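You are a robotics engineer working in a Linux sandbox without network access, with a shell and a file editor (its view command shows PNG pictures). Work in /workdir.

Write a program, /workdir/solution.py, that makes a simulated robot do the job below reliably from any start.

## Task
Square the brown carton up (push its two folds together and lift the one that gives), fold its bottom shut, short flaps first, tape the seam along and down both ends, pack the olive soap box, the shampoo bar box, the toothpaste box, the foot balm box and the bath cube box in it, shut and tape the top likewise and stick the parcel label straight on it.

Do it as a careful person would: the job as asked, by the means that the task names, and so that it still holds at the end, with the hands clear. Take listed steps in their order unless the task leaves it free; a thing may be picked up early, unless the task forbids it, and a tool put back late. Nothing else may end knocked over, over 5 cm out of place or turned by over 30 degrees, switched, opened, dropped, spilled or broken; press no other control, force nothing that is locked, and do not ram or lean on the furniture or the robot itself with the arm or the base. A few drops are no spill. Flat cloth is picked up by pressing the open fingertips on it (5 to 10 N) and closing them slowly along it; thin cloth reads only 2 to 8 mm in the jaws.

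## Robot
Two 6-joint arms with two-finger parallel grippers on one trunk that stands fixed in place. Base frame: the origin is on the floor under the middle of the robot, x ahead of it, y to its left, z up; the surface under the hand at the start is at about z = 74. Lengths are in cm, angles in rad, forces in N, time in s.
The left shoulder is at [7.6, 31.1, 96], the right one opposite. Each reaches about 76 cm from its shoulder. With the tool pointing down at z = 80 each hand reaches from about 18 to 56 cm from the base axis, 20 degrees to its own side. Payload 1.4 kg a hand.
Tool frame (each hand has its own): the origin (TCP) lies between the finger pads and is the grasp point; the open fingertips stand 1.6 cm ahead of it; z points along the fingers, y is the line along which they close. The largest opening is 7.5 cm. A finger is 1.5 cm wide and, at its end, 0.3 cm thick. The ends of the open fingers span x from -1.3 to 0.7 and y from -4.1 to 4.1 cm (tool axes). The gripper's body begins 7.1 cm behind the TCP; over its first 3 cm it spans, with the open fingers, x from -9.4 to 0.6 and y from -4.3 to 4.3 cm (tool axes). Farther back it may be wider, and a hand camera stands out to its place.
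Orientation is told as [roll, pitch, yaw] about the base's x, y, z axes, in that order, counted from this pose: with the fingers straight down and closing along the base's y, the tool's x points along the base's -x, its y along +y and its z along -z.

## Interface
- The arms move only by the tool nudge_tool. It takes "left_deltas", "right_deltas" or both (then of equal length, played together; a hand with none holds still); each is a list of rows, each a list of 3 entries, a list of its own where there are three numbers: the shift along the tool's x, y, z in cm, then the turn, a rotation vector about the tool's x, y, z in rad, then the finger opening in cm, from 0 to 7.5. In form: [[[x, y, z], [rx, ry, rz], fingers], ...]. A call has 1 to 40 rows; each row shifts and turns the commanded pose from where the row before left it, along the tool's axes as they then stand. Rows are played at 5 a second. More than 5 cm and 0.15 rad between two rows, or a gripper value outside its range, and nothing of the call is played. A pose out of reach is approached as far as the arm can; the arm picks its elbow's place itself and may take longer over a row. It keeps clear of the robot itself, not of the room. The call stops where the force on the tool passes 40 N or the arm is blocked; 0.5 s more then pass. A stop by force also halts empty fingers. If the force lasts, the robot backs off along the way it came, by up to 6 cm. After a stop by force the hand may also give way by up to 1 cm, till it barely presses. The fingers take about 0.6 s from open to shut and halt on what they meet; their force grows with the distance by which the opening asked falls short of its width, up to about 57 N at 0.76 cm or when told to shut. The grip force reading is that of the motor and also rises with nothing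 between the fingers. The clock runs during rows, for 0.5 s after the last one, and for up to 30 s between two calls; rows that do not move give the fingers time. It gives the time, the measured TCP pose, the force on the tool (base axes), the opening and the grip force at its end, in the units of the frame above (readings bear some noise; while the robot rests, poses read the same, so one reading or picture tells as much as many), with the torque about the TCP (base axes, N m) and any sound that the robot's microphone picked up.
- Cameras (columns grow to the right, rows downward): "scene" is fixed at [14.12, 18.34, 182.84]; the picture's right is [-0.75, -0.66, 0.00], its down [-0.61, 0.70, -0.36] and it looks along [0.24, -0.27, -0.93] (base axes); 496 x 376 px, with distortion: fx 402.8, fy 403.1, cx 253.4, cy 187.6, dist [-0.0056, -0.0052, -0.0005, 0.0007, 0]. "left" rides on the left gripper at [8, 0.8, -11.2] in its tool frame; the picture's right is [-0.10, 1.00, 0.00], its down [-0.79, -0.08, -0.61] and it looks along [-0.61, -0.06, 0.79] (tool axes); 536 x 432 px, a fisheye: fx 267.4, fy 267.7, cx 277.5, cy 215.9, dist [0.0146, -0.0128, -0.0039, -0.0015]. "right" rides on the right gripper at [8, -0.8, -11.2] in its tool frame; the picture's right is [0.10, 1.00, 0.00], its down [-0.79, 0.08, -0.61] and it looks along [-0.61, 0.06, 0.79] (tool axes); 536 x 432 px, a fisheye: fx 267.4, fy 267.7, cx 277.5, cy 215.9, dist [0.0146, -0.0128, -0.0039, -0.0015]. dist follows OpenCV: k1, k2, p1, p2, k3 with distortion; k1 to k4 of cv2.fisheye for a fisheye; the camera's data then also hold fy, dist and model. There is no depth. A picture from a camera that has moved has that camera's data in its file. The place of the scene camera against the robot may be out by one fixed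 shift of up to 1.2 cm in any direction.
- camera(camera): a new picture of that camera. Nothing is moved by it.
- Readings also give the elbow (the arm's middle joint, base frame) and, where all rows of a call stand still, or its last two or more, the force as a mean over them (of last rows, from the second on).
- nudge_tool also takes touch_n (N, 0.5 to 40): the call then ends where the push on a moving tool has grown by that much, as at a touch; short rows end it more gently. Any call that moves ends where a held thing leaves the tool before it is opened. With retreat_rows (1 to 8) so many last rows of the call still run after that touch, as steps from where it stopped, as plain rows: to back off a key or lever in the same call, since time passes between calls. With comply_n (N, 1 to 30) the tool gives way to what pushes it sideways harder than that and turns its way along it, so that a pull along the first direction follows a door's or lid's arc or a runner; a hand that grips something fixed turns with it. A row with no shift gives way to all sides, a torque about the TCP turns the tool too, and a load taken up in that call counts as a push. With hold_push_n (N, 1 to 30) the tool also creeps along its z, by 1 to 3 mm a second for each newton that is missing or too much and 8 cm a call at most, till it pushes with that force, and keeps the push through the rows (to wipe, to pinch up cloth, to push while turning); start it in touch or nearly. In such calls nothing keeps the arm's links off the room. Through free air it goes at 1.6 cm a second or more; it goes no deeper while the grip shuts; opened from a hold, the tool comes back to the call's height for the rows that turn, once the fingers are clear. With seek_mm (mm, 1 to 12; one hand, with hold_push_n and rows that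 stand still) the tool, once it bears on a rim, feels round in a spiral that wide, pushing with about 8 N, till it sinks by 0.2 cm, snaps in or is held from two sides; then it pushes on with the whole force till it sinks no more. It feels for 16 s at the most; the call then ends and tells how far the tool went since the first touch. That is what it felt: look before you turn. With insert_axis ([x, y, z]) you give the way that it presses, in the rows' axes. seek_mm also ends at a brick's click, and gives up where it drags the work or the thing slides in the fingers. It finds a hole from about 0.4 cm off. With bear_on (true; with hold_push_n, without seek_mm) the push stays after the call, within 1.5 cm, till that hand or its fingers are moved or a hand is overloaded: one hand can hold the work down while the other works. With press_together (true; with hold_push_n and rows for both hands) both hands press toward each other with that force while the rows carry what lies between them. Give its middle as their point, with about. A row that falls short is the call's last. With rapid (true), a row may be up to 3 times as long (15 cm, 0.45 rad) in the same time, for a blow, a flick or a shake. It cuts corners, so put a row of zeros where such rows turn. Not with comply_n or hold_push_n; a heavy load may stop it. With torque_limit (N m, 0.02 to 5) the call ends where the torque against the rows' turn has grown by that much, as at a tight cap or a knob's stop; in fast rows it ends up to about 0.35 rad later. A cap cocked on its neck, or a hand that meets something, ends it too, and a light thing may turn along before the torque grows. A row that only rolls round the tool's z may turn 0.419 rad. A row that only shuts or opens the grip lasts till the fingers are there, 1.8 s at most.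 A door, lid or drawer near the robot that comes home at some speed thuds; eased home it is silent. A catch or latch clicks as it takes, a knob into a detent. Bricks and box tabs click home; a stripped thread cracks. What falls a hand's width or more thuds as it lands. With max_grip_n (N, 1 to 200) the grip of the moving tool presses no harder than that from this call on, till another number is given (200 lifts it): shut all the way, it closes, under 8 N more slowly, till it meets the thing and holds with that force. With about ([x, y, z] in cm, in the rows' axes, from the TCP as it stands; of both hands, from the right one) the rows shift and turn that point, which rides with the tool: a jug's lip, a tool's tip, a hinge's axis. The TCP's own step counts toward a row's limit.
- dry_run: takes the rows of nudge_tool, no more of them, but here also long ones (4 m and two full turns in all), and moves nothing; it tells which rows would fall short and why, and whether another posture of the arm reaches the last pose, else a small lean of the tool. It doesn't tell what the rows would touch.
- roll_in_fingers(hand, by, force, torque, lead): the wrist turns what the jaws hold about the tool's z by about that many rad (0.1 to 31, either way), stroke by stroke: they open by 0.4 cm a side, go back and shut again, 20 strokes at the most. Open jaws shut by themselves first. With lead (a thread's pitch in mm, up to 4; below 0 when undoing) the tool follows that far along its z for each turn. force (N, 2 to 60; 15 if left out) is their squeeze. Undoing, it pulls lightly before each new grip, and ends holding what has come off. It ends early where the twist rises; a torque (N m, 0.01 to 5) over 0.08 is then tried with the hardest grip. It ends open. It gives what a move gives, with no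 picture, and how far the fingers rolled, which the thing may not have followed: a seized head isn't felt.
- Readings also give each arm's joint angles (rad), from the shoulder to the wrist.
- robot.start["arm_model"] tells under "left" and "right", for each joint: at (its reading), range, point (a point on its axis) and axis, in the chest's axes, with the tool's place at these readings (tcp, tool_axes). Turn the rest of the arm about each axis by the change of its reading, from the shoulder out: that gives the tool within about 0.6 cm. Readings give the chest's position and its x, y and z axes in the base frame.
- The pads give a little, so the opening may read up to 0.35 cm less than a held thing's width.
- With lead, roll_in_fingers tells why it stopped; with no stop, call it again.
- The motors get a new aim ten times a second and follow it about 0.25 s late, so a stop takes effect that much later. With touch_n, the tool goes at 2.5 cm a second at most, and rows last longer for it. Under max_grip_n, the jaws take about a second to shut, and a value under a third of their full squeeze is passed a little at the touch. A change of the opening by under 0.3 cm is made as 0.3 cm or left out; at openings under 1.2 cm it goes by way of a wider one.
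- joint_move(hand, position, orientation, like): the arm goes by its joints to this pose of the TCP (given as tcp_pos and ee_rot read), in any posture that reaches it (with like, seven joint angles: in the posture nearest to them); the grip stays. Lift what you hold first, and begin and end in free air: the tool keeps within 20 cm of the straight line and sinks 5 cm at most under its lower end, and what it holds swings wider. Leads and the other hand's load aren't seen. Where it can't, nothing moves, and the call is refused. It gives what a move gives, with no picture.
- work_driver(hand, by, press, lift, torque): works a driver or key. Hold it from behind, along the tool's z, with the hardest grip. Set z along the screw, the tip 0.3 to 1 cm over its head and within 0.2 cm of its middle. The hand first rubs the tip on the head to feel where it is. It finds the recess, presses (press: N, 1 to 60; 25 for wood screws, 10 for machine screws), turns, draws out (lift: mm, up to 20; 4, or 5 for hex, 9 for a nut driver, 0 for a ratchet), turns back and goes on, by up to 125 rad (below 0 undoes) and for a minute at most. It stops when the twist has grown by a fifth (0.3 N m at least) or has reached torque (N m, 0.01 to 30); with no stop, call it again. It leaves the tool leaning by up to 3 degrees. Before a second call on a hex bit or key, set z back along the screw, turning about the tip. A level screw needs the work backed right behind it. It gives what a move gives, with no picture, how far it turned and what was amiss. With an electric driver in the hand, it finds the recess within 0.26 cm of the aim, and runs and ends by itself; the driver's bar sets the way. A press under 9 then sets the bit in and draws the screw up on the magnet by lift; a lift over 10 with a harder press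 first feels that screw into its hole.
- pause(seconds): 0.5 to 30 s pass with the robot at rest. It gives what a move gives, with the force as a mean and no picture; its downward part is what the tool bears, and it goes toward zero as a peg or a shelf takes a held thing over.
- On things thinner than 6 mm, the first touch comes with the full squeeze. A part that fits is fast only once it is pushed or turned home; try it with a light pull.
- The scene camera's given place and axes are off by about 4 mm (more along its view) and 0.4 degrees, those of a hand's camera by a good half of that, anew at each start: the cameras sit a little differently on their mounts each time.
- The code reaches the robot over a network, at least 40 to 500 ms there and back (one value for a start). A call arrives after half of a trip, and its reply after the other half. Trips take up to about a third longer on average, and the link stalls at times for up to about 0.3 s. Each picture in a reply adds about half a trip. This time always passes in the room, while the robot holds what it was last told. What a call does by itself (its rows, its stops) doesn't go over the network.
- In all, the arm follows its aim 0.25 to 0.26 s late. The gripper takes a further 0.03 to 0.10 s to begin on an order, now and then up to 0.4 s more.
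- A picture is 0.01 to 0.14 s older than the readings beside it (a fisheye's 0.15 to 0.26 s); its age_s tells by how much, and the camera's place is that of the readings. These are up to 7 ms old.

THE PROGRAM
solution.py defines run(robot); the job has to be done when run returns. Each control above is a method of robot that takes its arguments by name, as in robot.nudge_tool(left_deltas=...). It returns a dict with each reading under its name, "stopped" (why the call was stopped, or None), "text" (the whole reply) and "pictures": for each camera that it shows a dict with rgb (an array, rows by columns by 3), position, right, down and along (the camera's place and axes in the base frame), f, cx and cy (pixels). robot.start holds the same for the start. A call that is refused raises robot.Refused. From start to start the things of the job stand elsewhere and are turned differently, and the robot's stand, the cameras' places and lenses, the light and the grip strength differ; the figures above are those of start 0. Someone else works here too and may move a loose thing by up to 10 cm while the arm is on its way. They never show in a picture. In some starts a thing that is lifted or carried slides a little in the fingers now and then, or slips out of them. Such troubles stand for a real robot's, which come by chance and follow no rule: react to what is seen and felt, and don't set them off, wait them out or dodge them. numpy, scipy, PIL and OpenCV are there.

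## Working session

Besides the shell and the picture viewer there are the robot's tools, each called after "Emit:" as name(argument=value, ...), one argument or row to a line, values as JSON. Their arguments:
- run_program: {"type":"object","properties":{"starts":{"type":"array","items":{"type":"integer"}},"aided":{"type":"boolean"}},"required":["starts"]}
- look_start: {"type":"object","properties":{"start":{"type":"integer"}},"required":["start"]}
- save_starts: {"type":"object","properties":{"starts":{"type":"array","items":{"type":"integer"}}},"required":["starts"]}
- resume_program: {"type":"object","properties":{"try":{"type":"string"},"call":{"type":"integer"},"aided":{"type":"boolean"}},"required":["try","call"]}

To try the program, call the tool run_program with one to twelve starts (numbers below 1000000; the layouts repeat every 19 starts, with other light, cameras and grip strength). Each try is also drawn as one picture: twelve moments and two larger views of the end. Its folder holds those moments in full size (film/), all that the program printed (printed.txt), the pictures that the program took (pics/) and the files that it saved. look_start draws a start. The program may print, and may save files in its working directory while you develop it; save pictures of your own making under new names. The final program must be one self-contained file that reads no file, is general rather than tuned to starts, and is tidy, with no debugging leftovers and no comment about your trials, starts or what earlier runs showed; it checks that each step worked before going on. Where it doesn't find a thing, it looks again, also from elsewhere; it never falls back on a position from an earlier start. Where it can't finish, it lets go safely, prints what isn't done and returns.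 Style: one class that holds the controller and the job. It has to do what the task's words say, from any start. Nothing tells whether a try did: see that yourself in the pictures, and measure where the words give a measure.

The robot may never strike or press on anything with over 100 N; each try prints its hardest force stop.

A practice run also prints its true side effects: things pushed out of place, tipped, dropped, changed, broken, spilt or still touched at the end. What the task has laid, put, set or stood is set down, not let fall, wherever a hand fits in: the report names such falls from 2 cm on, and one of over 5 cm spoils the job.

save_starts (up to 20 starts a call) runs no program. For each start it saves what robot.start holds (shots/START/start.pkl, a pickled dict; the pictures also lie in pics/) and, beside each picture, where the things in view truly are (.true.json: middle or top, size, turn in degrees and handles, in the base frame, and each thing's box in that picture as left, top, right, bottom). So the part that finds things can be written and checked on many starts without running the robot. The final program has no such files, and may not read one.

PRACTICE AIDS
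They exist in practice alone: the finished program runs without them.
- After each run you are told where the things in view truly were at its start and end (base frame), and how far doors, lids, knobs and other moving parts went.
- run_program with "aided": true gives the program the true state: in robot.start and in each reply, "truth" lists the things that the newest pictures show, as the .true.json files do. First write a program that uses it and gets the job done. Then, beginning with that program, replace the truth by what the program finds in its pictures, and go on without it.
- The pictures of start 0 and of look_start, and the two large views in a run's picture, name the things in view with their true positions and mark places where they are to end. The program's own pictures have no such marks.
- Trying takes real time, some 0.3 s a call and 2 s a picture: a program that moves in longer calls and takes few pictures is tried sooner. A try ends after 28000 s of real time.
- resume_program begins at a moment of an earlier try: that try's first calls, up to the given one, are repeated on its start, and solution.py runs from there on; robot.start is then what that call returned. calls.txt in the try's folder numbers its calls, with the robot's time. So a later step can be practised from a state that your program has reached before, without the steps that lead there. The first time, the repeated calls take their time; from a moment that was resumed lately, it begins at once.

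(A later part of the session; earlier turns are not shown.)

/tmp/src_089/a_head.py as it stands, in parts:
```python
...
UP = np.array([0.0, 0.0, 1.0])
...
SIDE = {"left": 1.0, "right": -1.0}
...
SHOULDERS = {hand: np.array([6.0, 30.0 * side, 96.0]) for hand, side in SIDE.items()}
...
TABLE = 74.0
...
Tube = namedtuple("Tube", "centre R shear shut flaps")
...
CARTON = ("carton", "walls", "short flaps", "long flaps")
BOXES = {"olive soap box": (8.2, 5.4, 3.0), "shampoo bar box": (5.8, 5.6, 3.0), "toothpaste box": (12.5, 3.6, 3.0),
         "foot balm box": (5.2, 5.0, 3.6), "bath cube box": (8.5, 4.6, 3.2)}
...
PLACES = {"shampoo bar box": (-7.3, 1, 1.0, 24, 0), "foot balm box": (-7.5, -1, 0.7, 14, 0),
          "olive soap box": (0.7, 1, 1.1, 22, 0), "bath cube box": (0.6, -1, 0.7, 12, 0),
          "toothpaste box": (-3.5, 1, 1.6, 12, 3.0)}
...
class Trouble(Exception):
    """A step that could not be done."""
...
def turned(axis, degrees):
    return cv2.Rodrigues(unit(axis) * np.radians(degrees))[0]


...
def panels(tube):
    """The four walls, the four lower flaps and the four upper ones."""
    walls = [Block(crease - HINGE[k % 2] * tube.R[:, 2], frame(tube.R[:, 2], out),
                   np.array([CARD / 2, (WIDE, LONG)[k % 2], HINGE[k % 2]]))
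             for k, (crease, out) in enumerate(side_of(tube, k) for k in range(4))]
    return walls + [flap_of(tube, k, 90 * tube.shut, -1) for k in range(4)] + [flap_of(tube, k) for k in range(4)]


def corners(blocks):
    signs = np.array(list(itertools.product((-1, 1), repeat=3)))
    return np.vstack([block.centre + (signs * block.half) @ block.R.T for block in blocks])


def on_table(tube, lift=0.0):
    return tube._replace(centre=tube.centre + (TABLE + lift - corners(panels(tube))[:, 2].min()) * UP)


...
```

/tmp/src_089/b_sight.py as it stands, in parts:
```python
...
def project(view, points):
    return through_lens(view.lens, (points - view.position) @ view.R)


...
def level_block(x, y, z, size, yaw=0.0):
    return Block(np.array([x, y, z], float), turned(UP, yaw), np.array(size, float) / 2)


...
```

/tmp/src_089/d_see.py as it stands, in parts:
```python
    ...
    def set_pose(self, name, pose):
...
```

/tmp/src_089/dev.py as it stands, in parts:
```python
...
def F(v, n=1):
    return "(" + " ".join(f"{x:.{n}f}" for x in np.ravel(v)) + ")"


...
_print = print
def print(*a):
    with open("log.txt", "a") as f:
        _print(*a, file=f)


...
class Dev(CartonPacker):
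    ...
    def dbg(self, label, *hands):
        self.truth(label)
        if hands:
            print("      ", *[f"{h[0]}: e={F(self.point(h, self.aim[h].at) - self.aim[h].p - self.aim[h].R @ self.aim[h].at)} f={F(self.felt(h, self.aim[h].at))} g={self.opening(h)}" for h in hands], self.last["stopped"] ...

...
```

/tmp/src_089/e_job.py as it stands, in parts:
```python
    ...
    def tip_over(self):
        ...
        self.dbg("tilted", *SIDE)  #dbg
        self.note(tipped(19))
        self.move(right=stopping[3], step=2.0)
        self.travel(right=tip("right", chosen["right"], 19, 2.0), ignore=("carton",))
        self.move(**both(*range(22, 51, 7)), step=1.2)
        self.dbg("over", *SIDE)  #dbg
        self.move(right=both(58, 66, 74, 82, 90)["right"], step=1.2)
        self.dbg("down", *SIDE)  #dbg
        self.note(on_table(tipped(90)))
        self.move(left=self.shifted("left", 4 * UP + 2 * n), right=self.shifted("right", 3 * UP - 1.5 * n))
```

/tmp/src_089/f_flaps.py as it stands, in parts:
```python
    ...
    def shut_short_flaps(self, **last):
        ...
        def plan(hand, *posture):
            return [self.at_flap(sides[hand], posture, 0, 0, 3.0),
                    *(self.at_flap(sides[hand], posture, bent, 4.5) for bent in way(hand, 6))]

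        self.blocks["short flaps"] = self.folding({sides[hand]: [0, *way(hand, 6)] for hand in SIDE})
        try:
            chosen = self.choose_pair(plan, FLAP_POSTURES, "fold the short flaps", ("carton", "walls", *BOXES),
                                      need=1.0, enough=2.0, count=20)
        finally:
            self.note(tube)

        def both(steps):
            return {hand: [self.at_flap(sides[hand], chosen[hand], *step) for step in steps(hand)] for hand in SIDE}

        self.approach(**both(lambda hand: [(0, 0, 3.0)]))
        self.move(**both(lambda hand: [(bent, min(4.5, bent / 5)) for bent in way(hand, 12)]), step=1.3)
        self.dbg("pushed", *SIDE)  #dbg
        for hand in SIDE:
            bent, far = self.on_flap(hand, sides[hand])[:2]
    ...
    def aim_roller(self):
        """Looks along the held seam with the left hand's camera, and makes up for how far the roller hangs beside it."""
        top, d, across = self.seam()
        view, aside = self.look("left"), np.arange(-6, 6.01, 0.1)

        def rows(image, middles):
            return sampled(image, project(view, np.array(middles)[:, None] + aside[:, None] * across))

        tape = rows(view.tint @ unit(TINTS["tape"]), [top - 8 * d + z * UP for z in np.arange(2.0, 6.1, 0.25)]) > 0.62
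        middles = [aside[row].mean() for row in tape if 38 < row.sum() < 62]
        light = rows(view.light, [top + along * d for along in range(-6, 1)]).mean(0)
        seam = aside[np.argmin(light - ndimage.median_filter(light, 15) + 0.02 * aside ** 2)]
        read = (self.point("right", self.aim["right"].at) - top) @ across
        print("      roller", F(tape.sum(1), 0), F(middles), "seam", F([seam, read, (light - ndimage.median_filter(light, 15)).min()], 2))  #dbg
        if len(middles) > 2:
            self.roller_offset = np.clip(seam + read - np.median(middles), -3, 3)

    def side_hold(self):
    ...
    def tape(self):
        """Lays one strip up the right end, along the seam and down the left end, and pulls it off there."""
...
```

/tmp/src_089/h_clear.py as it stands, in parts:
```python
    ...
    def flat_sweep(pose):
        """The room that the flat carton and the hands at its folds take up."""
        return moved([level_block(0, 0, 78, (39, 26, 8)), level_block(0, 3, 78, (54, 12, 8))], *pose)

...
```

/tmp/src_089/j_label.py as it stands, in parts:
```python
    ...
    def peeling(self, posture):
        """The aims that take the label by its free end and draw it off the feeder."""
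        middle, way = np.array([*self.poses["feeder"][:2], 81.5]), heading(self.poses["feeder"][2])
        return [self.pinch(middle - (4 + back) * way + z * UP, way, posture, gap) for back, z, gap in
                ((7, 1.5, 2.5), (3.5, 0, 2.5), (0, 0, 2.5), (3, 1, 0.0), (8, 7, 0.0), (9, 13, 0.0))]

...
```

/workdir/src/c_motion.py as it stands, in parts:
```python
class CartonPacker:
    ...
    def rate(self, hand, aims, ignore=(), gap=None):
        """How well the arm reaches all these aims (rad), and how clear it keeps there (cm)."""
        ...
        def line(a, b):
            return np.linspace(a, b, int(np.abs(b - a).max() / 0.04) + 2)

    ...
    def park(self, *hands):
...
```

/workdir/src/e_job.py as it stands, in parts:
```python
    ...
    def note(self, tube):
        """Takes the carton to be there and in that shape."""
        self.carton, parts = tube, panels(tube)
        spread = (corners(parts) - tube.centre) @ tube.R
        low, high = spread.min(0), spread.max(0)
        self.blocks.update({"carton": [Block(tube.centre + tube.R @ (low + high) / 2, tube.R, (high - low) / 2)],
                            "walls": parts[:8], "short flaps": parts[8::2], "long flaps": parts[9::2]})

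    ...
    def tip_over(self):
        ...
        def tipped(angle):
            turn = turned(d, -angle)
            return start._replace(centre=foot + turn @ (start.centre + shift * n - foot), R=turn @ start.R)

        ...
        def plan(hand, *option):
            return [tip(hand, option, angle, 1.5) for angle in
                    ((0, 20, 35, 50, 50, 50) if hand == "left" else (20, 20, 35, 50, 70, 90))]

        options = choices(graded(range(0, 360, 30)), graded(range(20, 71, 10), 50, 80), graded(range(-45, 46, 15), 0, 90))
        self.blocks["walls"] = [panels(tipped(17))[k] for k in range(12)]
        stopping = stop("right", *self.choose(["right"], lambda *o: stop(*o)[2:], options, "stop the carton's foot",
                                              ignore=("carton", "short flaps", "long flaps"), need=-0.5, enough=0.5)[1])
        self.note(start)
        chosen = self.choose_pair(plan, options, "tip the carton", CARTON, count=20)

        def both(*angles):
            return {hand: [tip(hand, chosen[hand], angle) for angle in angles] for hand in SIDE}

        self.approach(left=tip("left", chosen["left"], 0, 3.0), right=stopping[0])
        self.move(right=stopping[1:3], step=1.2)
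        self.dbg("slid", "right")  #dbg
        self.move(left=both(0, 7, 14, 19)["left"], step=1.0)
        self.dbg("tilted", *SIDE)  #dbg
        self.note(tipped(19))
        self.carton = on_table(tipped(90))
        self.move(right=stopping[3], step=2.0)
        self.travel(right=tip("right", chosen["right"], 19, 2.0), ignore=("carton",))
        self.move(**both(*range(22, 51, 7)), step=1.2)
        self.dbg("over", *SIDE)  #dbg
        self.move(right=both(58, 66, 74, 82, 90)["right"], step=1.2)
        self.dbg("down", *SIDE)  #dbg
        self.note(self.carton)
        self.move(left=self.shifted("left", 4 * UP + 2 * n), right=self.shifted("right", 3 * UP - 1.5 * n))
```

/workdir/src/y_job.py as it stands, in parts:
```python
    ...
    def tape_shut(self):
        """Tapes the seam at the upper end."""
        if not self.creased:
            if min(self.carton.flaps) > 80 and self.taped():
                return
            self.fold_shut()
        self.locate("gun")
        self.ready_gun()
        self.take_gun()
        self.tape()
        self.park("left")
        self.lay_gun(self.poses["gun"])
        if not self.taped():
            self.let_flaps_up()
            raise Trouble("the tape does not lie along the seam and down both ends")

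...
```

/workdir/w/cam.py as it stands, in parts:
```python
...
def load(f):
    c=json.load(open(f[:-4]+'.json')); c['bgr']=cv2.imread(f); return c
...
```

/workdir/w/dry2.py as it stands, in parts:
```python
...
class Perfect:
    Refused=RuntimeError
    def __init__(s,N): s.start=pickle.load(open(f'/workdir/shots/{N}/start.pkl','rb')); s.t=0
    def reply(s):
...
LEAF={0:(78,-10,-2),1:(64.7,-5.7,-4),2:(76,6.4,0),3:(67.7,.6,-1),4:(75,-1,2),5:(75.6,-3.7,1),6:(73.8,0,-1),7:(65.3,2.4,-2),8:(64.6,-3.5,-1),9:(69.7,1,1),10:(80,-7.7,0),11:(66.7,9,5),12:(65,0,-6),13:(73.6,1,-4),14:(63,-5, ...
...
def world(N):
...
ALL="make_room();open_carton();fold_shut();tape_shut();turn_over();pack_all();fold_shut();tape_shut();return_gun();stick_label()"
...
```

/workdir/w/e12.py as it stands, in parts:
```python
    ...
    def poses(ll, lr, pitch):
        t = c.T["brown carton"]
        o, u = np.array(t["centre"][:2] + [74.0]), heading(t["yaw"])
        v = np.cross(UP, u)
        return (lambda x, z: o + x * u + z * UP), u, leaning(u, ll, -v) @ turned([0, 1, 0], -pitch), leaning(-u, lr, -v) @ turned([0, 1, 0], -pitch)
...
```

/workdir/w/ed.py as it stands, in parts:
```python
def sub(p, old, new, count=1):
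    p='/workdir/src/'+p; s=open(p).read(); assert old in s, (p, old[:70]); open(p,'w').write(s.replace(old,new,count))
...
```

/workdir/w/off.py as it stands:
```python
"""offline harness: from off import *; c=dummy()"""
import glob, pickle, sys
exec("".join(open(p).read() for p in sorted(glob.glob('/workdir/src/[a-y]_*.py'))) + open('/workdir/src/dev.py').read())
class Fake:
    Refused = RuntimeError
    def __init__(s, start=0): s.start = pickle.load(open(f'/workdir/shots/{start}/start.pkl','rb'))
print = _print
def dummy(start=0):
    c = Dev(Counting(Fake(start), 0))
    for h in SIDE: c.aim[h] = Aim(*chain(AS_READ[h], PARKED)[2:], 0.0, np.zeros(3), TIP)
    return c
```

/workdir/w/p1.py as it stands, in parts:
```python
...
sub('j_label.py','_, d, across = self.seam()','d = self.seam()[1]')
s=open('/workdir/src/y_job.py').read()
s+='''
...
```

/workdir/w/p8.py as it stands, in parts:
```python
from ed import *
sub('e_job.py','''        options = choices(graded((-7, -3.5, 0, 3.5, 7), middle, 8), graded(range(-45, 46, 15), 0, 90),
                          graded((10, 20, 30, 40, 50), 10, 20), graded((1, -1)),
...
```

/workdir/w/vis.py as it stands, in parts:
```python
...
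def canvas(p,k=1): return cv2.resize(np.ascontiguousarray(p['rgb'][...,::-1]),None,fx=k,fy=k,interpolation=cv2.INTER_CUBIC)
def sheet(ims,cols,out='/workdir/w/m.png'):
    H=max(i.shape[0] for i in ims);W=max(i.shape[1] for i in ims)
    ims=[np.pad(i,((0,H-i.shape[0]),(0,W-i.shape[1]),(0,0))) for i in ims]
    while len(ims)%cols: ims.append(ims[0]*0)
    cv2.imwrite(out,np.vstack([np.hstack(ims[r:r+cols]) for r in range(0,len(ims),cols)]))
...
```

```bash
cd /workdir && cat > /tmp/p3.py <<'E'
import sys; sys.path.insert(0,'/workdir/w')
from ed import *
sub('e_job.py','''        self.carton, parts = tube, panels(tube)
''','''        self.carton = tube
        self.keep_clear_of(tube)

    def keep_clear_of(self, tube):
        parts = panels(tube)
''')
sub('e_job.py','''        self.note(tipped(19))
        self.carton = on_table(tipped(90))
''','''        self.note(on_table(tipped(90)))
        self.keep_clear_of(tipped(19))
''')
sub('e_job.py','''        self.dbg("down", *SIDE)  #dbg
        self.note(self.carton)
''','''        self.dbg("down", *SIDE)  #dbg
        self.keep_clear_of(self.carton)
''')
sub('e_job.py','''        self.note(start)
        chosen =''','''        self.keep_clear_of(start)
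        chosen =''')
sub('f_flaps.py','''        finally:
            self.note(self.carton)
        print("      slip"''','''        finally:
            self.keep_clear_of(self.carton)
        print("      slip"''')
sub('y_job.py','''        self.tape()
        self.park("left")
''','''        try:
            self.tape()
        finally:
            self.keep_clear_of(self.carton._replace(flaps=(90, 50, 90, 50)))
        self.park("left")
''')
sub('f_flaps.py','''        if len(middles) > 2:
            self.roller_offset = np.clip(seam + read - np.median(middles), -3, 3)
''','''        if len(middles) > 1 and abs(offset := seam + read - np.median(middles)) < 2.2:
            self.roller_offset = offset
        elif self.tries < 3:
            raise Trouble("the tape gun has shifted in the fingers")
''')
sub('f_flaps.py','38 < row.sum() < 62','42 < row.sum() < 62')
E
python3 /tmp/p3.py; grep -n "self.note(self.carton)" src/*.py; cat src/g_boxes.py; cat src/j_label.py
```

```text
    # ---------------------------------------------------------------- the boxes

    @staticmethod
    def box_grip(box, quarter, pitch, offset, twist=0.0):
        """The tool's pose at a box, and the box's width between the fingers."""
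        x = turned(UP, 90 * quarter) @ box.R[:, 0]
        R = turned(UP, twist) @ leaning(x, pitch, x)
        spot = box.centre + offset * x + (box.half[2] - 0.3) * UP
        return Aim(spot, R, 7.5), 2 * box.half[1 - quarter % 2]

    @staticmethod
    def before(aim, share):
        """An aim on the way to a grip, from which the hand's camera sees the box."""
        return aim._replace(p=aim.p + share * (2.5 * UP - 5.5 * aim.R[:, 2]))

    @staticmethod
    def as_load(box, aim):
        r = box.half.min()
        spread = [np.linspace(r - half, half - r, int(half / r + 0.99)) for half in box.half]
        centres = (box.centre + np.array(list(itertools.product(*spread))) @ box.R.T - aim.p) @ aim.R
        return Load(np.column_stack([centres, np.full(len(centres), r + 0.2)]), (box.centre - aim.p) @ aim.R, 0.7)

    def box_grips(self, name, hand, loosely=False):
        """The ways in which a hand can take a box, the best first; loosely, also near its end or askew."""
        box = self.blocks[name][0]

        def plan(_, *option):
            aim, past = (self.box_grip(box, *option[:3], times * option[3])[0] for times in (1, 2))
            return [self.before(aim, 1.0), self.before(aim, 0.5), past, aim, aim._replace(p=aim.p + 6 * UP)]

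        spare = min(box.half[0] - 1.6, 2.6)
        offsets, twists = (-spare, 0, spare), (0,)
        if loosely:
            offsets += (min(box.half[0] - 1.1, 4.0), -min(box.half[0] - 1.1, 4.0))
            twists += (-15, 15) + (-24, 24) * int(box.half[1] < 2)
        options = choices(graded((0, 1, 2, 3) if box.half[0] < 3 else (0, 2)), graded(range(-55, 21, 5), -20, 200),
                          graded(offsets, 0, 10), graded(twists, 0, 25))
        return self.ranked(hand, plan, options, (name,), need=0.2, enough=1.0, count=8 if loosely else len(options))

    def pick(self, hand, name, grip):
        """Takes a box and lifts it. One that stays askew in the fingers is first turned straight on the table."""
        aim = self.box_grip(self.blocks[name][0], *grip)[0]
        self.travel(**{hand: self.before(aim, 1.0)}, rest=2)
        self.confirm(name, hand)
        if self.sizes[name] != BOXES[name]:
            raise Trouble(f"the {name} stands on edge")
        box = self.blocks[name][0]
        aim, width = self.box_grip(box, *grip)
        self.move(**{hand: [self.before(aim, 0.6), aim]}, step=2.0)
        self.come_down(hand)
        self.fingers(hand, 0.0, rest=5, max_grip_n=14)
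        if grip[3] and self.opening(hand) > width + 0.2:
            self.move(**{hand: self.box_grip(box, *grip[:3], 2 * grip[3])[0]._replace(gap=0.0)}, rest=1)
            self.fingers(hand, 7.5)
            self.move(**{hand: aim}, rest=1)
            self.fingers(hand, 0.0, rest=5)
        self.dbg("picked " + name, hand)  #dbg
        if not -0.8 < self.opening(hand) - width < 0.6:
            raise Trouble(f"the {name} is not in the fingers")
        self.held[hand], self.carrying[hand] = self.as_load(box, self.box_grip(box, *grip[:3])[0]), (name, grip)
        del self.blocks[name]
        out = max(17.5 - corners([box])[:, 0].min(), 0) * AHEAD
        self.move(**{hand: [self.shifted(hand, out + z * UP) for z in (0.7, 6)]}, step=2.0)

    def let_go(self, hand, name, box, gap):
        self.held[hand] = self.carrying[hand] = None
        self.fingers(hand, gap)
        self.blocks[name], self.poses[name] = [box], np.array([*box.centre[:2], bearing(box.R[:, 0])])

    def pack(self, name):
        """Sets a box down at its place in the carton, leaning so that the hand keeps to the carton's middle."""
        hand, box = "left", self.blocks[name][0]
        along, side, inner, roll, height = PLACES[name]
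        _, d, across = self.seam()
        floor = np.array([*self.carton.centre[:2], TABLE + 2 * CARD + height])

        def setting(grip, tilt, up, share=1.0, back=0.0):
            aim, width = self.box_grip(box, *grip[:3])
            lying = turned(UP, bearing(d) - bearing(box.R[:, 0]) - 90 * grip[0])
            turn = turned(d, -side * roll * share) @ turned(across, tilt) @ lying
            low = ((corners([box]) - box.centre) @ turn[2]).min()
            aside = side * (inner + width / 2) * across
            centre = floor + (along - back) * d + share * aside * np.cos(np.radians(1.6 * roll)) + (up - low) * UP
            flat = Block(floor + along * d + aside + box.half[2] * UP, lying @ box.R, box.half)
            return Aim(centre + turn @ (aim.p - box.centre), turn @ aim.R, width + 1.1), flat

        def plan(_, grip, tilt, back):
            return [setting(grip, tilt, *step)[0] for step in
                    ((0.1,), (2, 1, back), (4.5, 1, back), (7.5, 0.75, back), (10.5, 0.5, back), (19.3 - height, 0.3, back))]

        grips = [(-score, option) for score, option, _ in self.box_grips(name, hand) if min(along, option[2]) < 0]
        options = choices(grips, graded((-8, -4, 0, 4, 8, 12), 0, 40), graded((0, -0.8), 0, 10))
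        option = self.choose([hand], plan, options, "pack the " + name, ignore=("carton", *BOXES), need=-0.5, enough=3)[1]
        aims = plan(hand, *option)
        print("      clear", [self.nearest(hand, a) for a in aims], "tcp", F([(aims[0].p - floor) @ v for v in (d, across, UP)]))  #dbg
        self.pick(hand, name, option[0])
        carried = [aim._replace(gap=0.0) for aim in aims]
        self.approach(left=carried[-1])
        for k in (4, 3, 2, 1, 0):
            self.move(left=carried[k], step=2.0)
            high = self.pose(hand)[0][2] - aims[k].p[2]
            if high > 1.6:
                break
        self.dbg("set " + name, hand)  #dbg
        if high > 1.6 and self.pose(hand)[0][2] - aims[0].p[2] > 2.4 + 0.3 * self.tries:
            self.move(left=carried[min(k + 2, 5):], step=2.0)
            raise Trouble(f"the {name} does not go down into the carton")
        if high > 1.0:
            self.move(left=self.shifted(hand, (high - 0.5) * UP))
        self.let_go(hand, name, setting(*option[:2], 0)[1], aims[0].gap)
        self.move(left=[self.shifted(hand, 2.5 * UP), *aims[3:]])

    def contents(self):
        """What shows in the open carton from above: tint and light on a grid at the height of the boxes."""
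        view = self.see_carton()
        top, d, across = self.seam()
        if any(self.look_at("left", top - 7 * UP, far, slant=13) for far in (38, 42)):
            view = self.look("left")
        along, aside = np.meshgrid(np.arange(-10.5, 10.6, 0.5), np.arange(-7.0, 7.1, 0.5))
        pixels = project(view, top - 7 * UP + along[..., None] * d + aside[..., None] * across)
        return np.stack([sampled(layer, pixels) for layer in (view.tint[..., 0], view.tint[..., 1], 0.4 * view.light)], -1)

    def put_aside(self, hand, name):
        """Sets a box down in a free spot: beside the site with the left hand, or within that hand's reach."""
        box = level_block(*self.poses[name][:2], TABLE + BOXES[name][2] / 2, BOXES[name], self.poses[name][2])
        edge = self.site_edge()

        def lying(spot, turn):
            return level_block(*spot[:2], box.centre[2], BOXES[name], bearing(spot - SHOULDERS["left"]) + turn)

        def cost(spot, turn):
            points, margin = outline([lying(spot, turn)], 3.0), self.table_margin([spot[:2]]) - box.half[0]
            if hand == "left" and points[:, 1].min() < edge + 2 or margin < 3 or (room := self.room(points, (name,))) < 1:
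                return np.inf
            far = {each: np.linalg.norm((spot - SHOULDERS[each])[:2]) for each in SIDE}
            return (max(6 - room, 0) ** 2 / 9 + abs(turn) / 60 + max(6 - margin, 0) / 3
                    + (abs(far["left"] - 42) if hand == "left" else max(far.values()) - 45) / 12)

        def setting(grip, spot, turn, half):
            aim, flat = self.box_grip(box, *grip[:3])[0], lying(spot, turn + half - 90 * (grip[0] % 2))
            return Aim(flat.centre + flat.R @ box.R.T @ (aim.p - box.centre), flat.R @ box.R.T @ aim.R, 7.5), flat

        def plan(_, grip, place, half):
            aim = setting(grip, *place, half)[0]
            return [aim, aim._replace(p=aim.p + 6 * UP)]

        if self.held[hand]:
            grips = [(0.0, self.carrying[hand][1])]
        else:
            grips = [(-score, option) for score, option, _ in self.box_grips(name, hand, loosely=True)]
        places = sorted(((cost(spot, turn), (tuple(spot), turn)) for spot in self.spots for turn in (0, -30, 30, -60, 60)))
        options = choices(grips, [place for place in places[:60] if place[0] < 8], graded((0, 180)))
        with self.unloaded(hand):
            option = self.choose([hand], plan, options, "move the " + name, ignore=(name,), need=0.3, enough=1.0)[1]
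        if not self.held[hand]:
            self.pick(hand, name, option[0])
        down, over = plan(hand, *option)
        self.travel(**{hand: over._replace(gap=0.0)})
        self.move(**{hand: down._replace(gap=0.0)}, step=2.0)
        self.let_go(hand, name, setting(option[0], *option[1], option[2])[1], 7.5)
        self.move(**{hand: over})
        self.dbg_thing(name, self.poses[name])  #dbg

    # ---------------------------------------------------------------- the label

    @staticmethod
    def pinch(spot, way, posture, gap=0.0):
        """The aim that has the fingertips over and under a level sheet, whose far end lies that way."""
        skew, pitch, side = posture
        z = turned(UP, skew) @ way
        return fingertip(spot, turned(np.cross(UP, way), pitch) @ frame(z, side * np.cross(UP, z)), gap)

    def peeling(self, posture):
        """The aims that take the label by its free end and draw it off the feeder."""
        middle, way = np.array([*self.poses["feeder"][:2], 81.5]), heading(self.poses["feeder"][2])
        return [self.pinch(middle - (4 + back) * way + z * UP, way, posture, gap) for back, z, gap in
                ((7, 1.5, 2.5), (3.5, 0, 2.5), (0, 0, 2.5), (3, 1, 0.0), (8, 7, 0.0), (9, 13, 0.0))]

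    def label_place(self, side):
        """The label's middle, on a long flap of the shut carton."""
        return self.seam()[0] + 3.5 * side * self.carton.R[:, 1]

    def laying(self, posture, side, end):
        """The aims that set the label's far end on the carton, lower it and draw the fingers off it."""
        way = end * self.seam()[1]
        far = self.label_place(side) + LABEL[0] / 2 * way
        steps = [(45, 0, 4, 0.0), *((angle, 0, 0, 0.0) for angle in (45, 35, 25, 15, 8)),
                 (8, 0, 0.7, 1.5), (8, 5, 0.7, 1.5), (8, 5, 5, 1.5)]
        return [self.pinch(far - (9.5 * heading(angle)[0] + back) * way + (9.5 * heading(angle)[1] + z) * UP, way, posture, gap)
                for angle, back, z, gap in steps]

    def take_label(self):
        """Takes the label off the feeder, in a way in which it can be laid on the carton."""
        self.locate("feeder")
        if any(self.look_at("right", np.array([*self.poses["feeder"][:2], 81.5]), far) for far in (26, 34)):
            self.confirm("feeder", "right")
        del self.blocks["feeder"][1:]
        postures = choices(graded(range(-60, 61, 10), 0, 40), graded((20, 27, 34), 27, 20), graded((-1, 1)))
        postures = [(-score, option) for score, option, _ in
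                    self.ranked("right", lambda _, *o: self.peeling(o), postures, need=-0.1, enough=1.0, count=len(postures))]
        options = choices(postures, graded((1, -1), 1, 2), graded((-1, 1)))
        posture = self.choose(["right"], lambda _, *o: self.laying(*o), options, "lay the label", ignore=CARTON)[1][0]
        self.travel(right=self.peeling(posture)[0], rest=2)
        self.confirm("feeder", "right", turn=0.2)
        aims, way = self.peeling(posture), heading(self.poses["feeder"][2])
        self.move(right=aims[1], step=1.2)
        for back in (0.0, 0.8, 1.5):
            self.move(right=aims[2]._replace(p=aims[2].p - back * way), step=1.2, rest=2)
            self.fingers("right", 0.0, rest=5, max_grip_n=30)
            self.dbg_label("pinched")  #dbg
            if self.opening("right") < 0.25:
                break
            self.fingers("right", aims[2].gap)
        else:
            raise Trouble("the label's free end is not in the fingers")
        self.move(right=aims[3:], step=1.2)
        self.dbg_label("peeled")  #dbg
        droop = self.aim["right"].R.T @ (way - 0.8 * UP)
        self.held["right"] = Load(np.array([(*(TIP + far * droop), 3.0) for far in (3, 6)]), TIP, 0.0)
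        self.carrying["right"] = "label", posture

    def lay_label(self):
        """Lays the label in the fingers on the carton."""
        posture, options = self.carrying["right"][1], choices(graded((1, -1), 1, 2), graded((-1, 1)))
        with self.unloaded("right"):
            place = self.choose(["right"], lambda _, *o: self.laying(posture, *o), options, "lay the label", ignore=CARTON)[1]
        aims = self.laying(posture, *place)
        self.approach(right=aims[0], ignore=CARTON[:1])
        self.held["right"] = self.carrying["right"] = None
        self.dbg_label("over")  #dbg
        self.move(right=aims[1:6], step=1.0, rest=1)
        self.dbg_label("laid")  #dbg
        self.move(right=aims[6], rest=3)
        self.move(right=aims[7:], step=1.0)
        self.dbg_label("left")  #dbg

    def label_shows(self):
        """Whether the label is seen to lie on the carton."""
        self.park()
        return self.find("label", self.look("scene"), self.carton.centre[:2], 9)

    def press_label(self):
        """Presses the label on, from its middle out."""
        top, d, _ = self.seam()
        middle = np.array([*self.poses["label"][:2], top[2]])

        def plan(_, spin, lean):
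            R = tilted(spin, lean, 0, d)
            return [fingertip(middle + along * d + z * UP, R, 4.0, -push * UP) for along in (0, 4.3, -4.3)
                    for z, push in ((2, 0), (0, 0), (0, 12), (0, 0), (2, 0))]

        options = choices(graded((0, 180)), graded(range(-30, 31, 10), 0, 40))
        hand, option = self.choose(SIDE, plan, options, "press the label on", ignore=(*CARTON, "label"))
        aims = plan(hand, *option)
        self.approach(**{hand: aims[0]}, ignore=CARTON[:1])
        self.move(**{hand: aims[1:]}, step=1.2)
        self.dbg_label("pressed")  #dbg
```

Emit:
look_start(
  start=15,
)

```text
time_s: 0.0
left_tcp_pos: [30.26, 38.55, 95.32]
left_ee_rot: [0.012, 0.014, 0.0]
left_ft_force: [0.3, 0.5, 0.4]
left_moment: [0.02, 0.0, 0.03]
left_finger_gap: 7.5
left_finger_force: 0.1
left_joint angles: [-0.281, 0.119, 0.0, 1.81, 1.223, 1.587, -0.279]
left_elbow: [10.91, 31.4, 122.22]
right_tcp_pos: [28.64, -27.54, 101.32]
right_ee_rot: [-0.009, -0.009, 0.0]
right_ft_force: [-0.7, 0.0, 0.3]
right_moment: [0.02, -0.01, -0.01]
right_finger_gap: 7.5
right_finger_force: 0.1
right_joint angles: [0.098, -0.003, 0.0, 1.695, 1.442, 1.581, 0.098]
right_elbow: [7.91, -29.81, 122.4]
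chest position: [0.0, -0.0, 96.01]
chest axes: [[1.0, 0.0, 0.0], [0.0, 1.0, 0.0], [0.0, 0.0, 1.0]]
pictures: runs/094_start15/pics/000_scene.png, runs/094_start15/pics/000_right.png, runs/094_start15/pics/000_left.png
```

View /workdir/runs/094_start15/pics/000_scene.png

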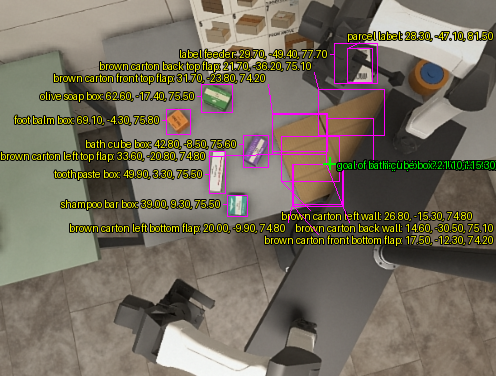

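```bash
cd /workdir && cat w/s25.py | head -40; cat w/s12.py | head -40; w/py dry2.py "[15]" all -v | cut -c1-220 | tail -30
```

```text
from dry2 import *
N=int(sys.argv[1]); c=world(N)
for k,v in c.poses.items(): print(k,F(v,0),*[f"{h[0]} r={np.linalg.norm(v[:2]-SHOULDERS[h][:2]):.0f} al={wrapped(v[2]-bearing(v[:2]-SHOULDERS[h][:2]),180):.0f}" for h in SIDE])
import json,glob,numpy as np,cv2
def truth(N):
    T={}
    for f in glob.glob(f'/workdir/shots/{N}/pics/*.true.json'):
        d=json.load(open(f)); d=d if isinstance(d,list) else d.get('things',d.get('truth'))
        for t in d: T[t['name'].replace('brown carton ','')]=t
    return T
if __name__=="__main__":
  tiles=[]
  for N in range(19):
    T=truth(N); im=np.full((400,560,3),255,np.uint8)
    P=lambda p:(int(280-4*p[1]),int(380-4*p[0]))
    def rect(c,yaw,sx,sy,col,th=1):
        u=np.array([np.cos(np.radians(yaw)),np.sin(np.radians(yaw))]); v=np.array([-u[1],u[0]])
        pts=np.array([P(np.array(c[:2])+a*sx/2*u+b*sy/2*v) for a,b in((1,1),(1,-1),(-1,-1),(-1,1))])
        cv2.polylines(im,[pts],True,col,th) if th>0 else cv2.fillPoly(im,[pts],col)
    for s in(1,-1):
        cv2.circle(im,P((6,30*s)),4*50,(220,220,220)); cv2.circle(im,P((6,30*s)),4*64,(235,200,200)); cv2.circle(im,P((6,30*s)),4,(0,0,0),-1)
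    cv2.circle(im,P((42,-4)),4*18,(0,0,255))
    cols={'olive':(0,160,0),'shampoo':(160,160,0),'toothpaste':(120,120,120),'foot':(0,140,255),'bath':(160,0,160)}
    for k,t in T.items():
        if 'box' in k: rect(t['centre'],t['yaw'],*t['size'][:2],cols[k.split()[0]],-1)
        elif k=='brown carton':
            u=np.array([np.cos(np.radians(t['yaw'])),np.sin(np.radians(t['yaw']))]); rect(np.array(t['centre'][:2])+8*u,t['yaw'],39,26,(40,90,150),2)
        elif 'centre' in t and 'flap' not in k and 'wall' not in k: rect(t['centre'],t['yaw'],*t['size'][:2],(200,80,0)); cv2.putText(im,k[:14],P(t['centre']),0,0.4,(0,0,0))
    cv2.putText(im,str(N),(5,25),0,0.9,(0,0,0),2); cv2.rectangle(im,(0,0),(559,399),(0,0,0))
    tiles.append(cv2.resize(im,None,fx=.72,fy=.72,interpolation=cv2.INTER_AREA))
  tiles.append(tiles[0]*0+255)
  cv2.imwrite('/workdir/w/m.png',np.vstack([np.hstack(tiles[i:i+4]) for i in range(0,20,4)]))
   choose move the shampoo bar box [(-1.12, 'left', ((0, -25, 0, 0), ((61.0, 25.0, 75.5), 0), 180))]
       l: e=(0.0 -0.0 0.0) f=(0.0 -0.0 -0.0) g=5.6 
   laid[9] shampoo (61 25 175) at (61.0 25.0 174.8)
   choose move the bath cube box [(0.03, 'right', ((2, -20, 0, 0), ((37.0, -2.0, 75.5), 0), 0))]
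       r: e=(0.0 0.0 0.0) f=(0.0 -0.0 -0.0) g=4.6 
   laid[18] bath cu (37 -2 -46) at (37.0 -2.0 -45.9)
   choose move the foot balm box [(-2.65, 'right', ((2, -55, 1.0, 0), ((61.0, 4.0, 75.5), 30), 0))]
       r: e=(0.0 0.0 0.0) f=(-0.0 -0.0 0.0) g=5.0 
   laid[30] foot ba (61 4 5) at (61.0 4.0 4.7)
   choose move the foot balm box [(-2.47, 'right', ((2, -50, 1.0, 0), ((61.0, 4.0, 75.5), 30), 0))]
       r: e=(0.0 0.0 0.0) f=(-0.0 -0.0 0.0) g=5.0 
   laid[39] foot ba (61 4 5) at (61.0 4.0 4.7)
   choose move the foot balm box [(-2.47, 'right', ((2, -50, 1.0, 0), ((61.0, 4.0, 75.5), 30), 0))]
       r: e=(0.0 0.0 0.0) f=(-0.0 -0.0 0.0) g=5.0 
   laid[48] foot ba (61 4 5) at (61.0 4.0 4.7)
   choose move the olive soap box [(-3.35, 'right', ((0, -40, 0, 0), ((61.0, -5.0, 75.5), 30), 180))]
       r: e=(0.0 0.0 0.0) f=(-0.0 -0.0 0.0) g=5.4 
   laid[57] olive s (61 -5 178) at (61.0 -5.0 177.5)
   choose move the olive soap box [(-3.35, 'right', ((0, -40, 0, 0), ((61.0, -5.0, 75.5), 30), 180))]
       r: e=(0.0 0.0 0.0) f=(-0.0 -0.0 0.0) g=5.4 
   laid[66] olive s (61 -5 178) at (61.0 -5.0 177.5)
   choose move the olive soap box [(-3.35, 'right', ((0, -40, 0, 0), ((61.0, -5.0, 75.5), 30), 180))]
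       r: e=(0.0 0.0 0.0) f=(-0.0 -0.0 0.0) g=5.4 
   laid[75] olive s (61 -5 178) at (61.0 -5.0 177.5)
   choose move the olive soap box [(-3.35, 'right', ((0, -40, 0, 0), ((61.0, -5.0, 75.5), 30), 180))]
       r: e=(0.0 0.0 0.0) f=(-0.0 -0.0 0.0) g=5.4 
   laid[84] olive s (61 -5 178) at (61.0 -5.0 177.5)
15 TROUBLE make_room() there is no way to slide the flat carton | choose_pair < slide_flat < slide_flat < place_flat l:sham r:bath [r -1.7 bath cube box in move] [r -1.3 foot balm box in move] pushrfoot35 r:foot [r -1.6 
```

```bash
cd /workdir && cat > w/s26.py <<'E'
"""plan view (orthophoto) of a start: s26.py N"""
from dry2 import *
from off import _print
def ortho(c,N,extra=(),S=6):
    p=pickle.load(open(f'/workdir/shots/{N}/start.pkl','rb'))['pictures']['scene']
    X,Y=np.meshgrid(np.arange(100,-20,-1/S),np.arange(70,-80,-1/S),indexing='ij')
    px=project(c.view,np.stack([X,Y,0*X+TABLE],-1)).astype(np.float32)
    im=cv2.remap(np.ascontiguousarray(p['rgb'][...,::-1]),px[...,0],px[...,1],cv2.INTER_LINEAR)
    P=lambda q:(int((70-q[1])*S),int((100-q[0])*S))
    for x in range(-10,100,10): cv2.line(im,P((x,70)),P((x,67)),(0,255,255)); cv2.putText(im,str(x),P((x,66)),0,.4,(0,255,255))
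    for y in range(-70,70,10): cv2.line(im,P((100,y)),P((97,y)),(0,255,255)); cv2.putText(im,str(y),P((95,y)),0,.4,(0,255,255))
    cv2.polylines(im,[np.array([P(q) for q in c.table.reshape(-1,2)])],True,(0,255,0))
    for s in SHOULDERS.values():
        for r in (50,68): cv2.circle(im,P(s),r*S,(255,200,0))
    for name,bl in list(c.blocks.items())+list(extra):
        if name in CARTON[1:]: continue
        for b in bl: cv2.polylines(im,[cv2.convexHull(np.array([P(q) for q in corners([b])]))],True,(0,0,255) if name in c.blocks else (255,0,255))
    return im
if __name__=="__main__":
    N=int(sys.argv[1]); c=world(N)
    ex=[("s",c.flat_sweep([44.5,-11,-101])),("s2",[level_block(39.7,-7,80,(23.7,16.7,10),-33)])]
    cv2.imwrite('/workdir/w/m.png',ortho(c,N,ex))
    for k,v in c.poses.items(): _print(k,F(v,0))
E
w/py s26.py 15
```

```text
feeder (28 -47 -59)
gun (4 -56 -54)
flat (20 -24 -129)
olive soap box (63 -17 -175)
shampoo bar box (39 9 115)
toothpaste box (50 3 -65)
foot balm box (69 -4 -19)
bath cube box (43 -8 92)
leaflet (54 -39 -45)
```

View /workdir/w/m.png

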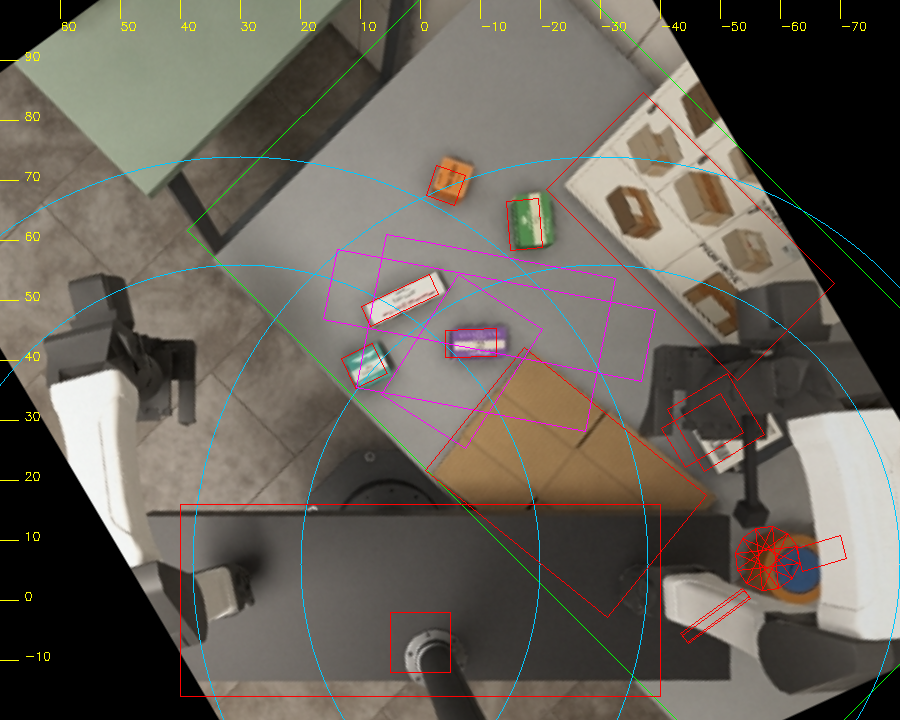

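```bash
cd /workdir && cat > w/t81.py <<'E'
from dry2 import *
from off import _print
def setup():
    c=world(15)
    c.table=np.float32([(np.array([*LEAF[15][:2],0])+turned(UP,-45)@[x,y,0])[:2] for x,y in ((-51,-85),(24,-85),(24,55),(-51,55))])[:,None]
    return c
if __name__=="__main__":
    c=setup()
    for n,p in zip(PLACES,((50,22,0),(58,30,0),(65,13,-15),(65,5,-22),(62,22,-5))): c.set_pose(n,p)
    c.set_pose("flat",[41,-7,-108]); c.clear_site=lambda **k: None
    for st in ALL.split(";"):
        try: eval("c."+st); _print(st,"ok",*c.acts); c.acts=[]
        except Trouble as e: _print("TROUBLE",st,e," < ".join(f.name for f in traceback.extract_tb(e.__traceback__)[::-1][:4]),*c.acts); c.acts=[]; c.park()
E
w/py t81.py -v | grep -v "^  *[lr]: \|flap [0-9]\|  R[0-9]" | cut -c1-200
```

```text
   pair slide the flat carton -0.17 {'left': (12, 180, 10, 0), 'right': (12, 180, 0, 0)} ['(0.30 1.03)', '(0.70 1.15)']
make_room() ok flat(44 -11)
   span (39.0 36.8)
   choose stand the carton up [(-1.53, 'left', ((7, -45, 30, 1), 23.0, (41.0, -4.0))), (-3.90, 'right', ((0, 45, 50, -1), 11.5, (41.0, -4.0)))]
   pair take the carton by its flaps -1.0 {'left': (2, 1, -30, 0, 0), 'right': (0, -1, 30, 0, 0)} ['(0.30 5.54)', '(0.26 5.37)']
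open_carton() ok
   pair fold the short flaps -0.09 {'left': (180, 40, 0), 'right': (180, 40, 0)} ['(0.42 1.97)', '(0.24 1.97)']
   pair take the carton by its flaps -2.22 {'left': (1, 1, -60, 7, 0), 'right': (3, 1, 0, 0, 5)} ['(0.42 6.81)', '(0.07 4.41)']
   pair fold the long flaps -1.5 {'left': (0, (340, 60, 45)), 'right': (0, (100, 80, 0))} ['(0.24 2.11)', '(0.29 2.11)']
      slip ['(0.92)', '(0.08)']
fold_shut() ok
   choose hold the flaps down [(-0.0, 'left', (30,))]
   laid[117] gun (4 -56 -54) at (3.9 -55.5 -54.0)
tape_shut() ok [r 0.3 robot in move] [r 0.3 robot in move] [r 0.3 robot in move] gun(4 -56 -54)(4 -56 -54) [r 0.3 robot in move] [r 0.3 robot in move] [r 0.3 robot in move] seelr
   choose stop the carton's foot [(-0.42, 'right', (60, 50, 0))]
   pair tip the carton -0.46 {'left': (0, 50, 30), 'right': (60, 40, 0)} ['(0.42 5.38)', '(0.48 2.56)']
   choose stand the carton up [(-0.25, 'left', ((0, 30, 10, -1), -8.000000000000014, (40.0, 0.0)))]
turn_over() ok
   choose pack the shampoo bar box [(-1.20, 'left', ((2, -50, 0, 0), 0, 0))]
      clear ['0.9 l1 (-7 -5 -6)', '0.9 l1 (-7 -5 -6)', '0.9 l1 (-7 -5 -6)', '1.0 l1 (-7 -5 -6)', '1.7 l0 (-1 5 -6)', '4.7 s0 (0 -4 1)'] tcp (-7.3 2.5 3.7)
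   changed 297.0
   choose pack the foot balm box [(-1.26, 'left', ((2, -40, 0, 0), 0, 0))]
      clear ['0.7 s0 (-7 5 -6)', '0.7 s0 (-7 5 -6)', '0.7 s0 (-7 5 -6)', '1.0 l1 (-1 -5 -6)', '1.8 l1 (-1 -5 -6)', '5.1 s0 (0 3 1)'] tcp (-7.5 -2.6 3.9)
   changed 297.0
   changed 297.0
   changed 297.0
   choose pack the toothpaste box [(-1.47, 'left', ((2, -30, 0, 0), 8, 0))]
      clear ['0.6 s1 (9 0 -12)', '0.6 s1 (9 0 -12)', '0.9 l0 (-1 4 -6)', '2.0 l0 (-1 4 -4)', '3.3 l0 (0 3 -1)', '5.9 l0 (0 3 1)'] tcp (-3.7 3.0 3.9)
   changed 297.0
pack_all() ok l:sham l:foot pushloliv-20 pushloliv-20 pushloliv40 pushloliv-40 pushlbath-39 l:toot
   pair take the carton by its flaps -1.08 {'left': (1, 1, -40, 3.5, 0), 'right': (3, 1, 0, 7, 0)} ['(0.24 6.17)', '(0.25 5.24)']
   pair fold the short flaps -0.01 {'left': (180, 40, 0), 'right': (180, 40, 0)} ['(0.64 1.97)', '(0.54 2.07)']
   pair take the carton by its flaps -1.63 {'left': (1, 1, -40, 7, 0), 'right': (3, 1, 10, 0, 5)} ['(0.35 6.21)', '(0.17 5.09)']
   choose hold the short flap down [(-0.51, 'right', (0, -10, 0))]
   choose fold a long flap [(-1.83, 'left', (-5, (320, 50, 60)))]
      slip ['(1.27)']
   choose fold a long flap [(-0.01, 'right', (-5, (60, 70, 0)))]
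      slip ['(0.02)']
fold_shut() ok
   choose hold the flaps down [(-0.0, 'left', (30,))]
   laid[313] gun (4 -56 -54) at (3.9 -55.5 -54.0)
tape_shut() ok [r -0.9 robot in move] gun(4 -56 -54)(4 -56 -54) seelr
return_gun() ok
TROUBLE stick_label() there is no way to lay the label choose < take_label < take_label < stick_label
```

```bash
cd /workdir && cat > w/t82.py <<'E'
from t81 import *
from off import _print
c=setup()
for n in BOXES: del c.blocks[n]
c.note(on_table(Tube(np.array([39.7,-7,0]),turned(UP,-33),90.,True,(90,90,90,90))))
_print([ (F(b.centre),F(b.half)) for b in c.blocks["feeder"]])
del c.blocks["feeder"][1:]
for hand in SIDE:
  for side in (-1,1):
    _print(hand,side)
    for pitch in (10,20,27,34,42,50,60):
        row=[]
        for skew in range(-90,91,15):
            aims=c.peeling((skew,pitch,side))
            r,cl=c.rate(hand,aims[1:4])
            row.append("    .     " if r<0.02 else f"{r:4.2f}/{cl:4.1f} ")
        _print(pitch,"".join(row))
E
w/py t82.py; grep -n "feeder" src/b_sight.py
```

```text
[('(29.6 -49.3 77.7)', '(5.9 6.0 3.7)'), ('(28.3 -47.1 81.5)', '(5.7 3.8 0.0)')]
left -1
10     .         .         .         .         .     0.13/-5.8 0.19/-7.6 0.08/-6.7     .         .         .         .         .     
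20     .         .         .         .         .     0.10/-5.1 0.14/-5.8 0.02/-5.6     .         .         .         .         .     
27     .         .         .         .         .         .     0.04/-4.3     .         .         .         .         .         .     
34     .         .         .         .         .         .         .         .         .         .         .         .         .     
42     .         .         .         .         .         .         .         .         .         .         .         .         .     
50     .         .         .         .         .         .         .         .         .         .         .         .         .     
60     .         .         .         .         .         .         .         .         .         .         .         .         .     
left 1
10     .         .         .     0.08/ 0.5 0.19/-2.4 0.13/-5.7     .         .         .         .         .         .         .     
20     .         .         .     0.06/ 0.8 0.15/-1.3 0.08/-3.7     .         .         .         .         .         .         .     
27     .         .         .         .     0.07/-1.1     .         .         .         .         .         .         .         .     
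34     .         .         .         .         .         .         .         .         .         .         .         .         .     
42     .         .         .         .         .         .         .         .         .         .         .         .         .     
50     .         .         .         .         .         .         .         .         .         .         .         .         .     
60     .         .         .         .         .         .         .         .         .         .         .         .         .     
right -1
10     .         .         .     0.06/-1.4 0.11/-2.7 0.05/-5.8     .         .         .         .         .     0.06/-4.7     .     
20     .         .         .     0.24/ 0.8 0.22/-2.3 0.21/-5.1     .         .         .         .         .         .         .     
27     .         .         .     0.34/ 0.9 0.30/-1.9 0.32/-3.4 0.02/-4.3     .         .         .         .         .         .     
34     .         .     0.07/ 0.4 0.40/ 1.0 0.39/-1.2 0.37/-1.8 0.06/-2.9     .         .         .         .         .         .     
42     .         .     0.11/ 0.3 0.45/ 0.8 0.48/ 0.7 0.41/-0.1 0.12/-1.4     .         .         .         .         .         .     
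50     .         .     0.14/-0.0 0.46/ 0.6 0.56/ 0.8 0.44/ 0.9 0.18/-0.1     .         .         .         .         .         .     
60     .         .     0.15/-0.4 0.46/ 0.4 0.65/ 0.6 0.50/ 0.7 0.28/ 0.9 0.09/ 0.7     .         .         .         .         .     
right 1
10     .         .         .     0.12/-0.5     .         .         .         .         .         .         .         .         .     
20     .         .         .         .         .         .         .         .         .         .     0.05/-5.3 0.03/-5.7     .     
27     .         .         .         .         .         .         .         .         .         .     0.11/-3.8 0.06/-5.1     .     
34     .         .         .         .         .         .         .         .         .         .     0.16/-3.2 0.09/-5.2     .     
42     .         .         .         .         .         .         .         .         .         .     0.21/-2.4 0.12/-5.0     .     
50     .         .         .         .         .         .         .         .         .     0.05/-2.8 0.26/-1.5 0.16/-5.0     .     
60     .         .         .         .         .         .         .         .         .     0.14/-2.4 0.32/-0.7 0.20/-5.1     .     
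209:    if name == "feeder":
```

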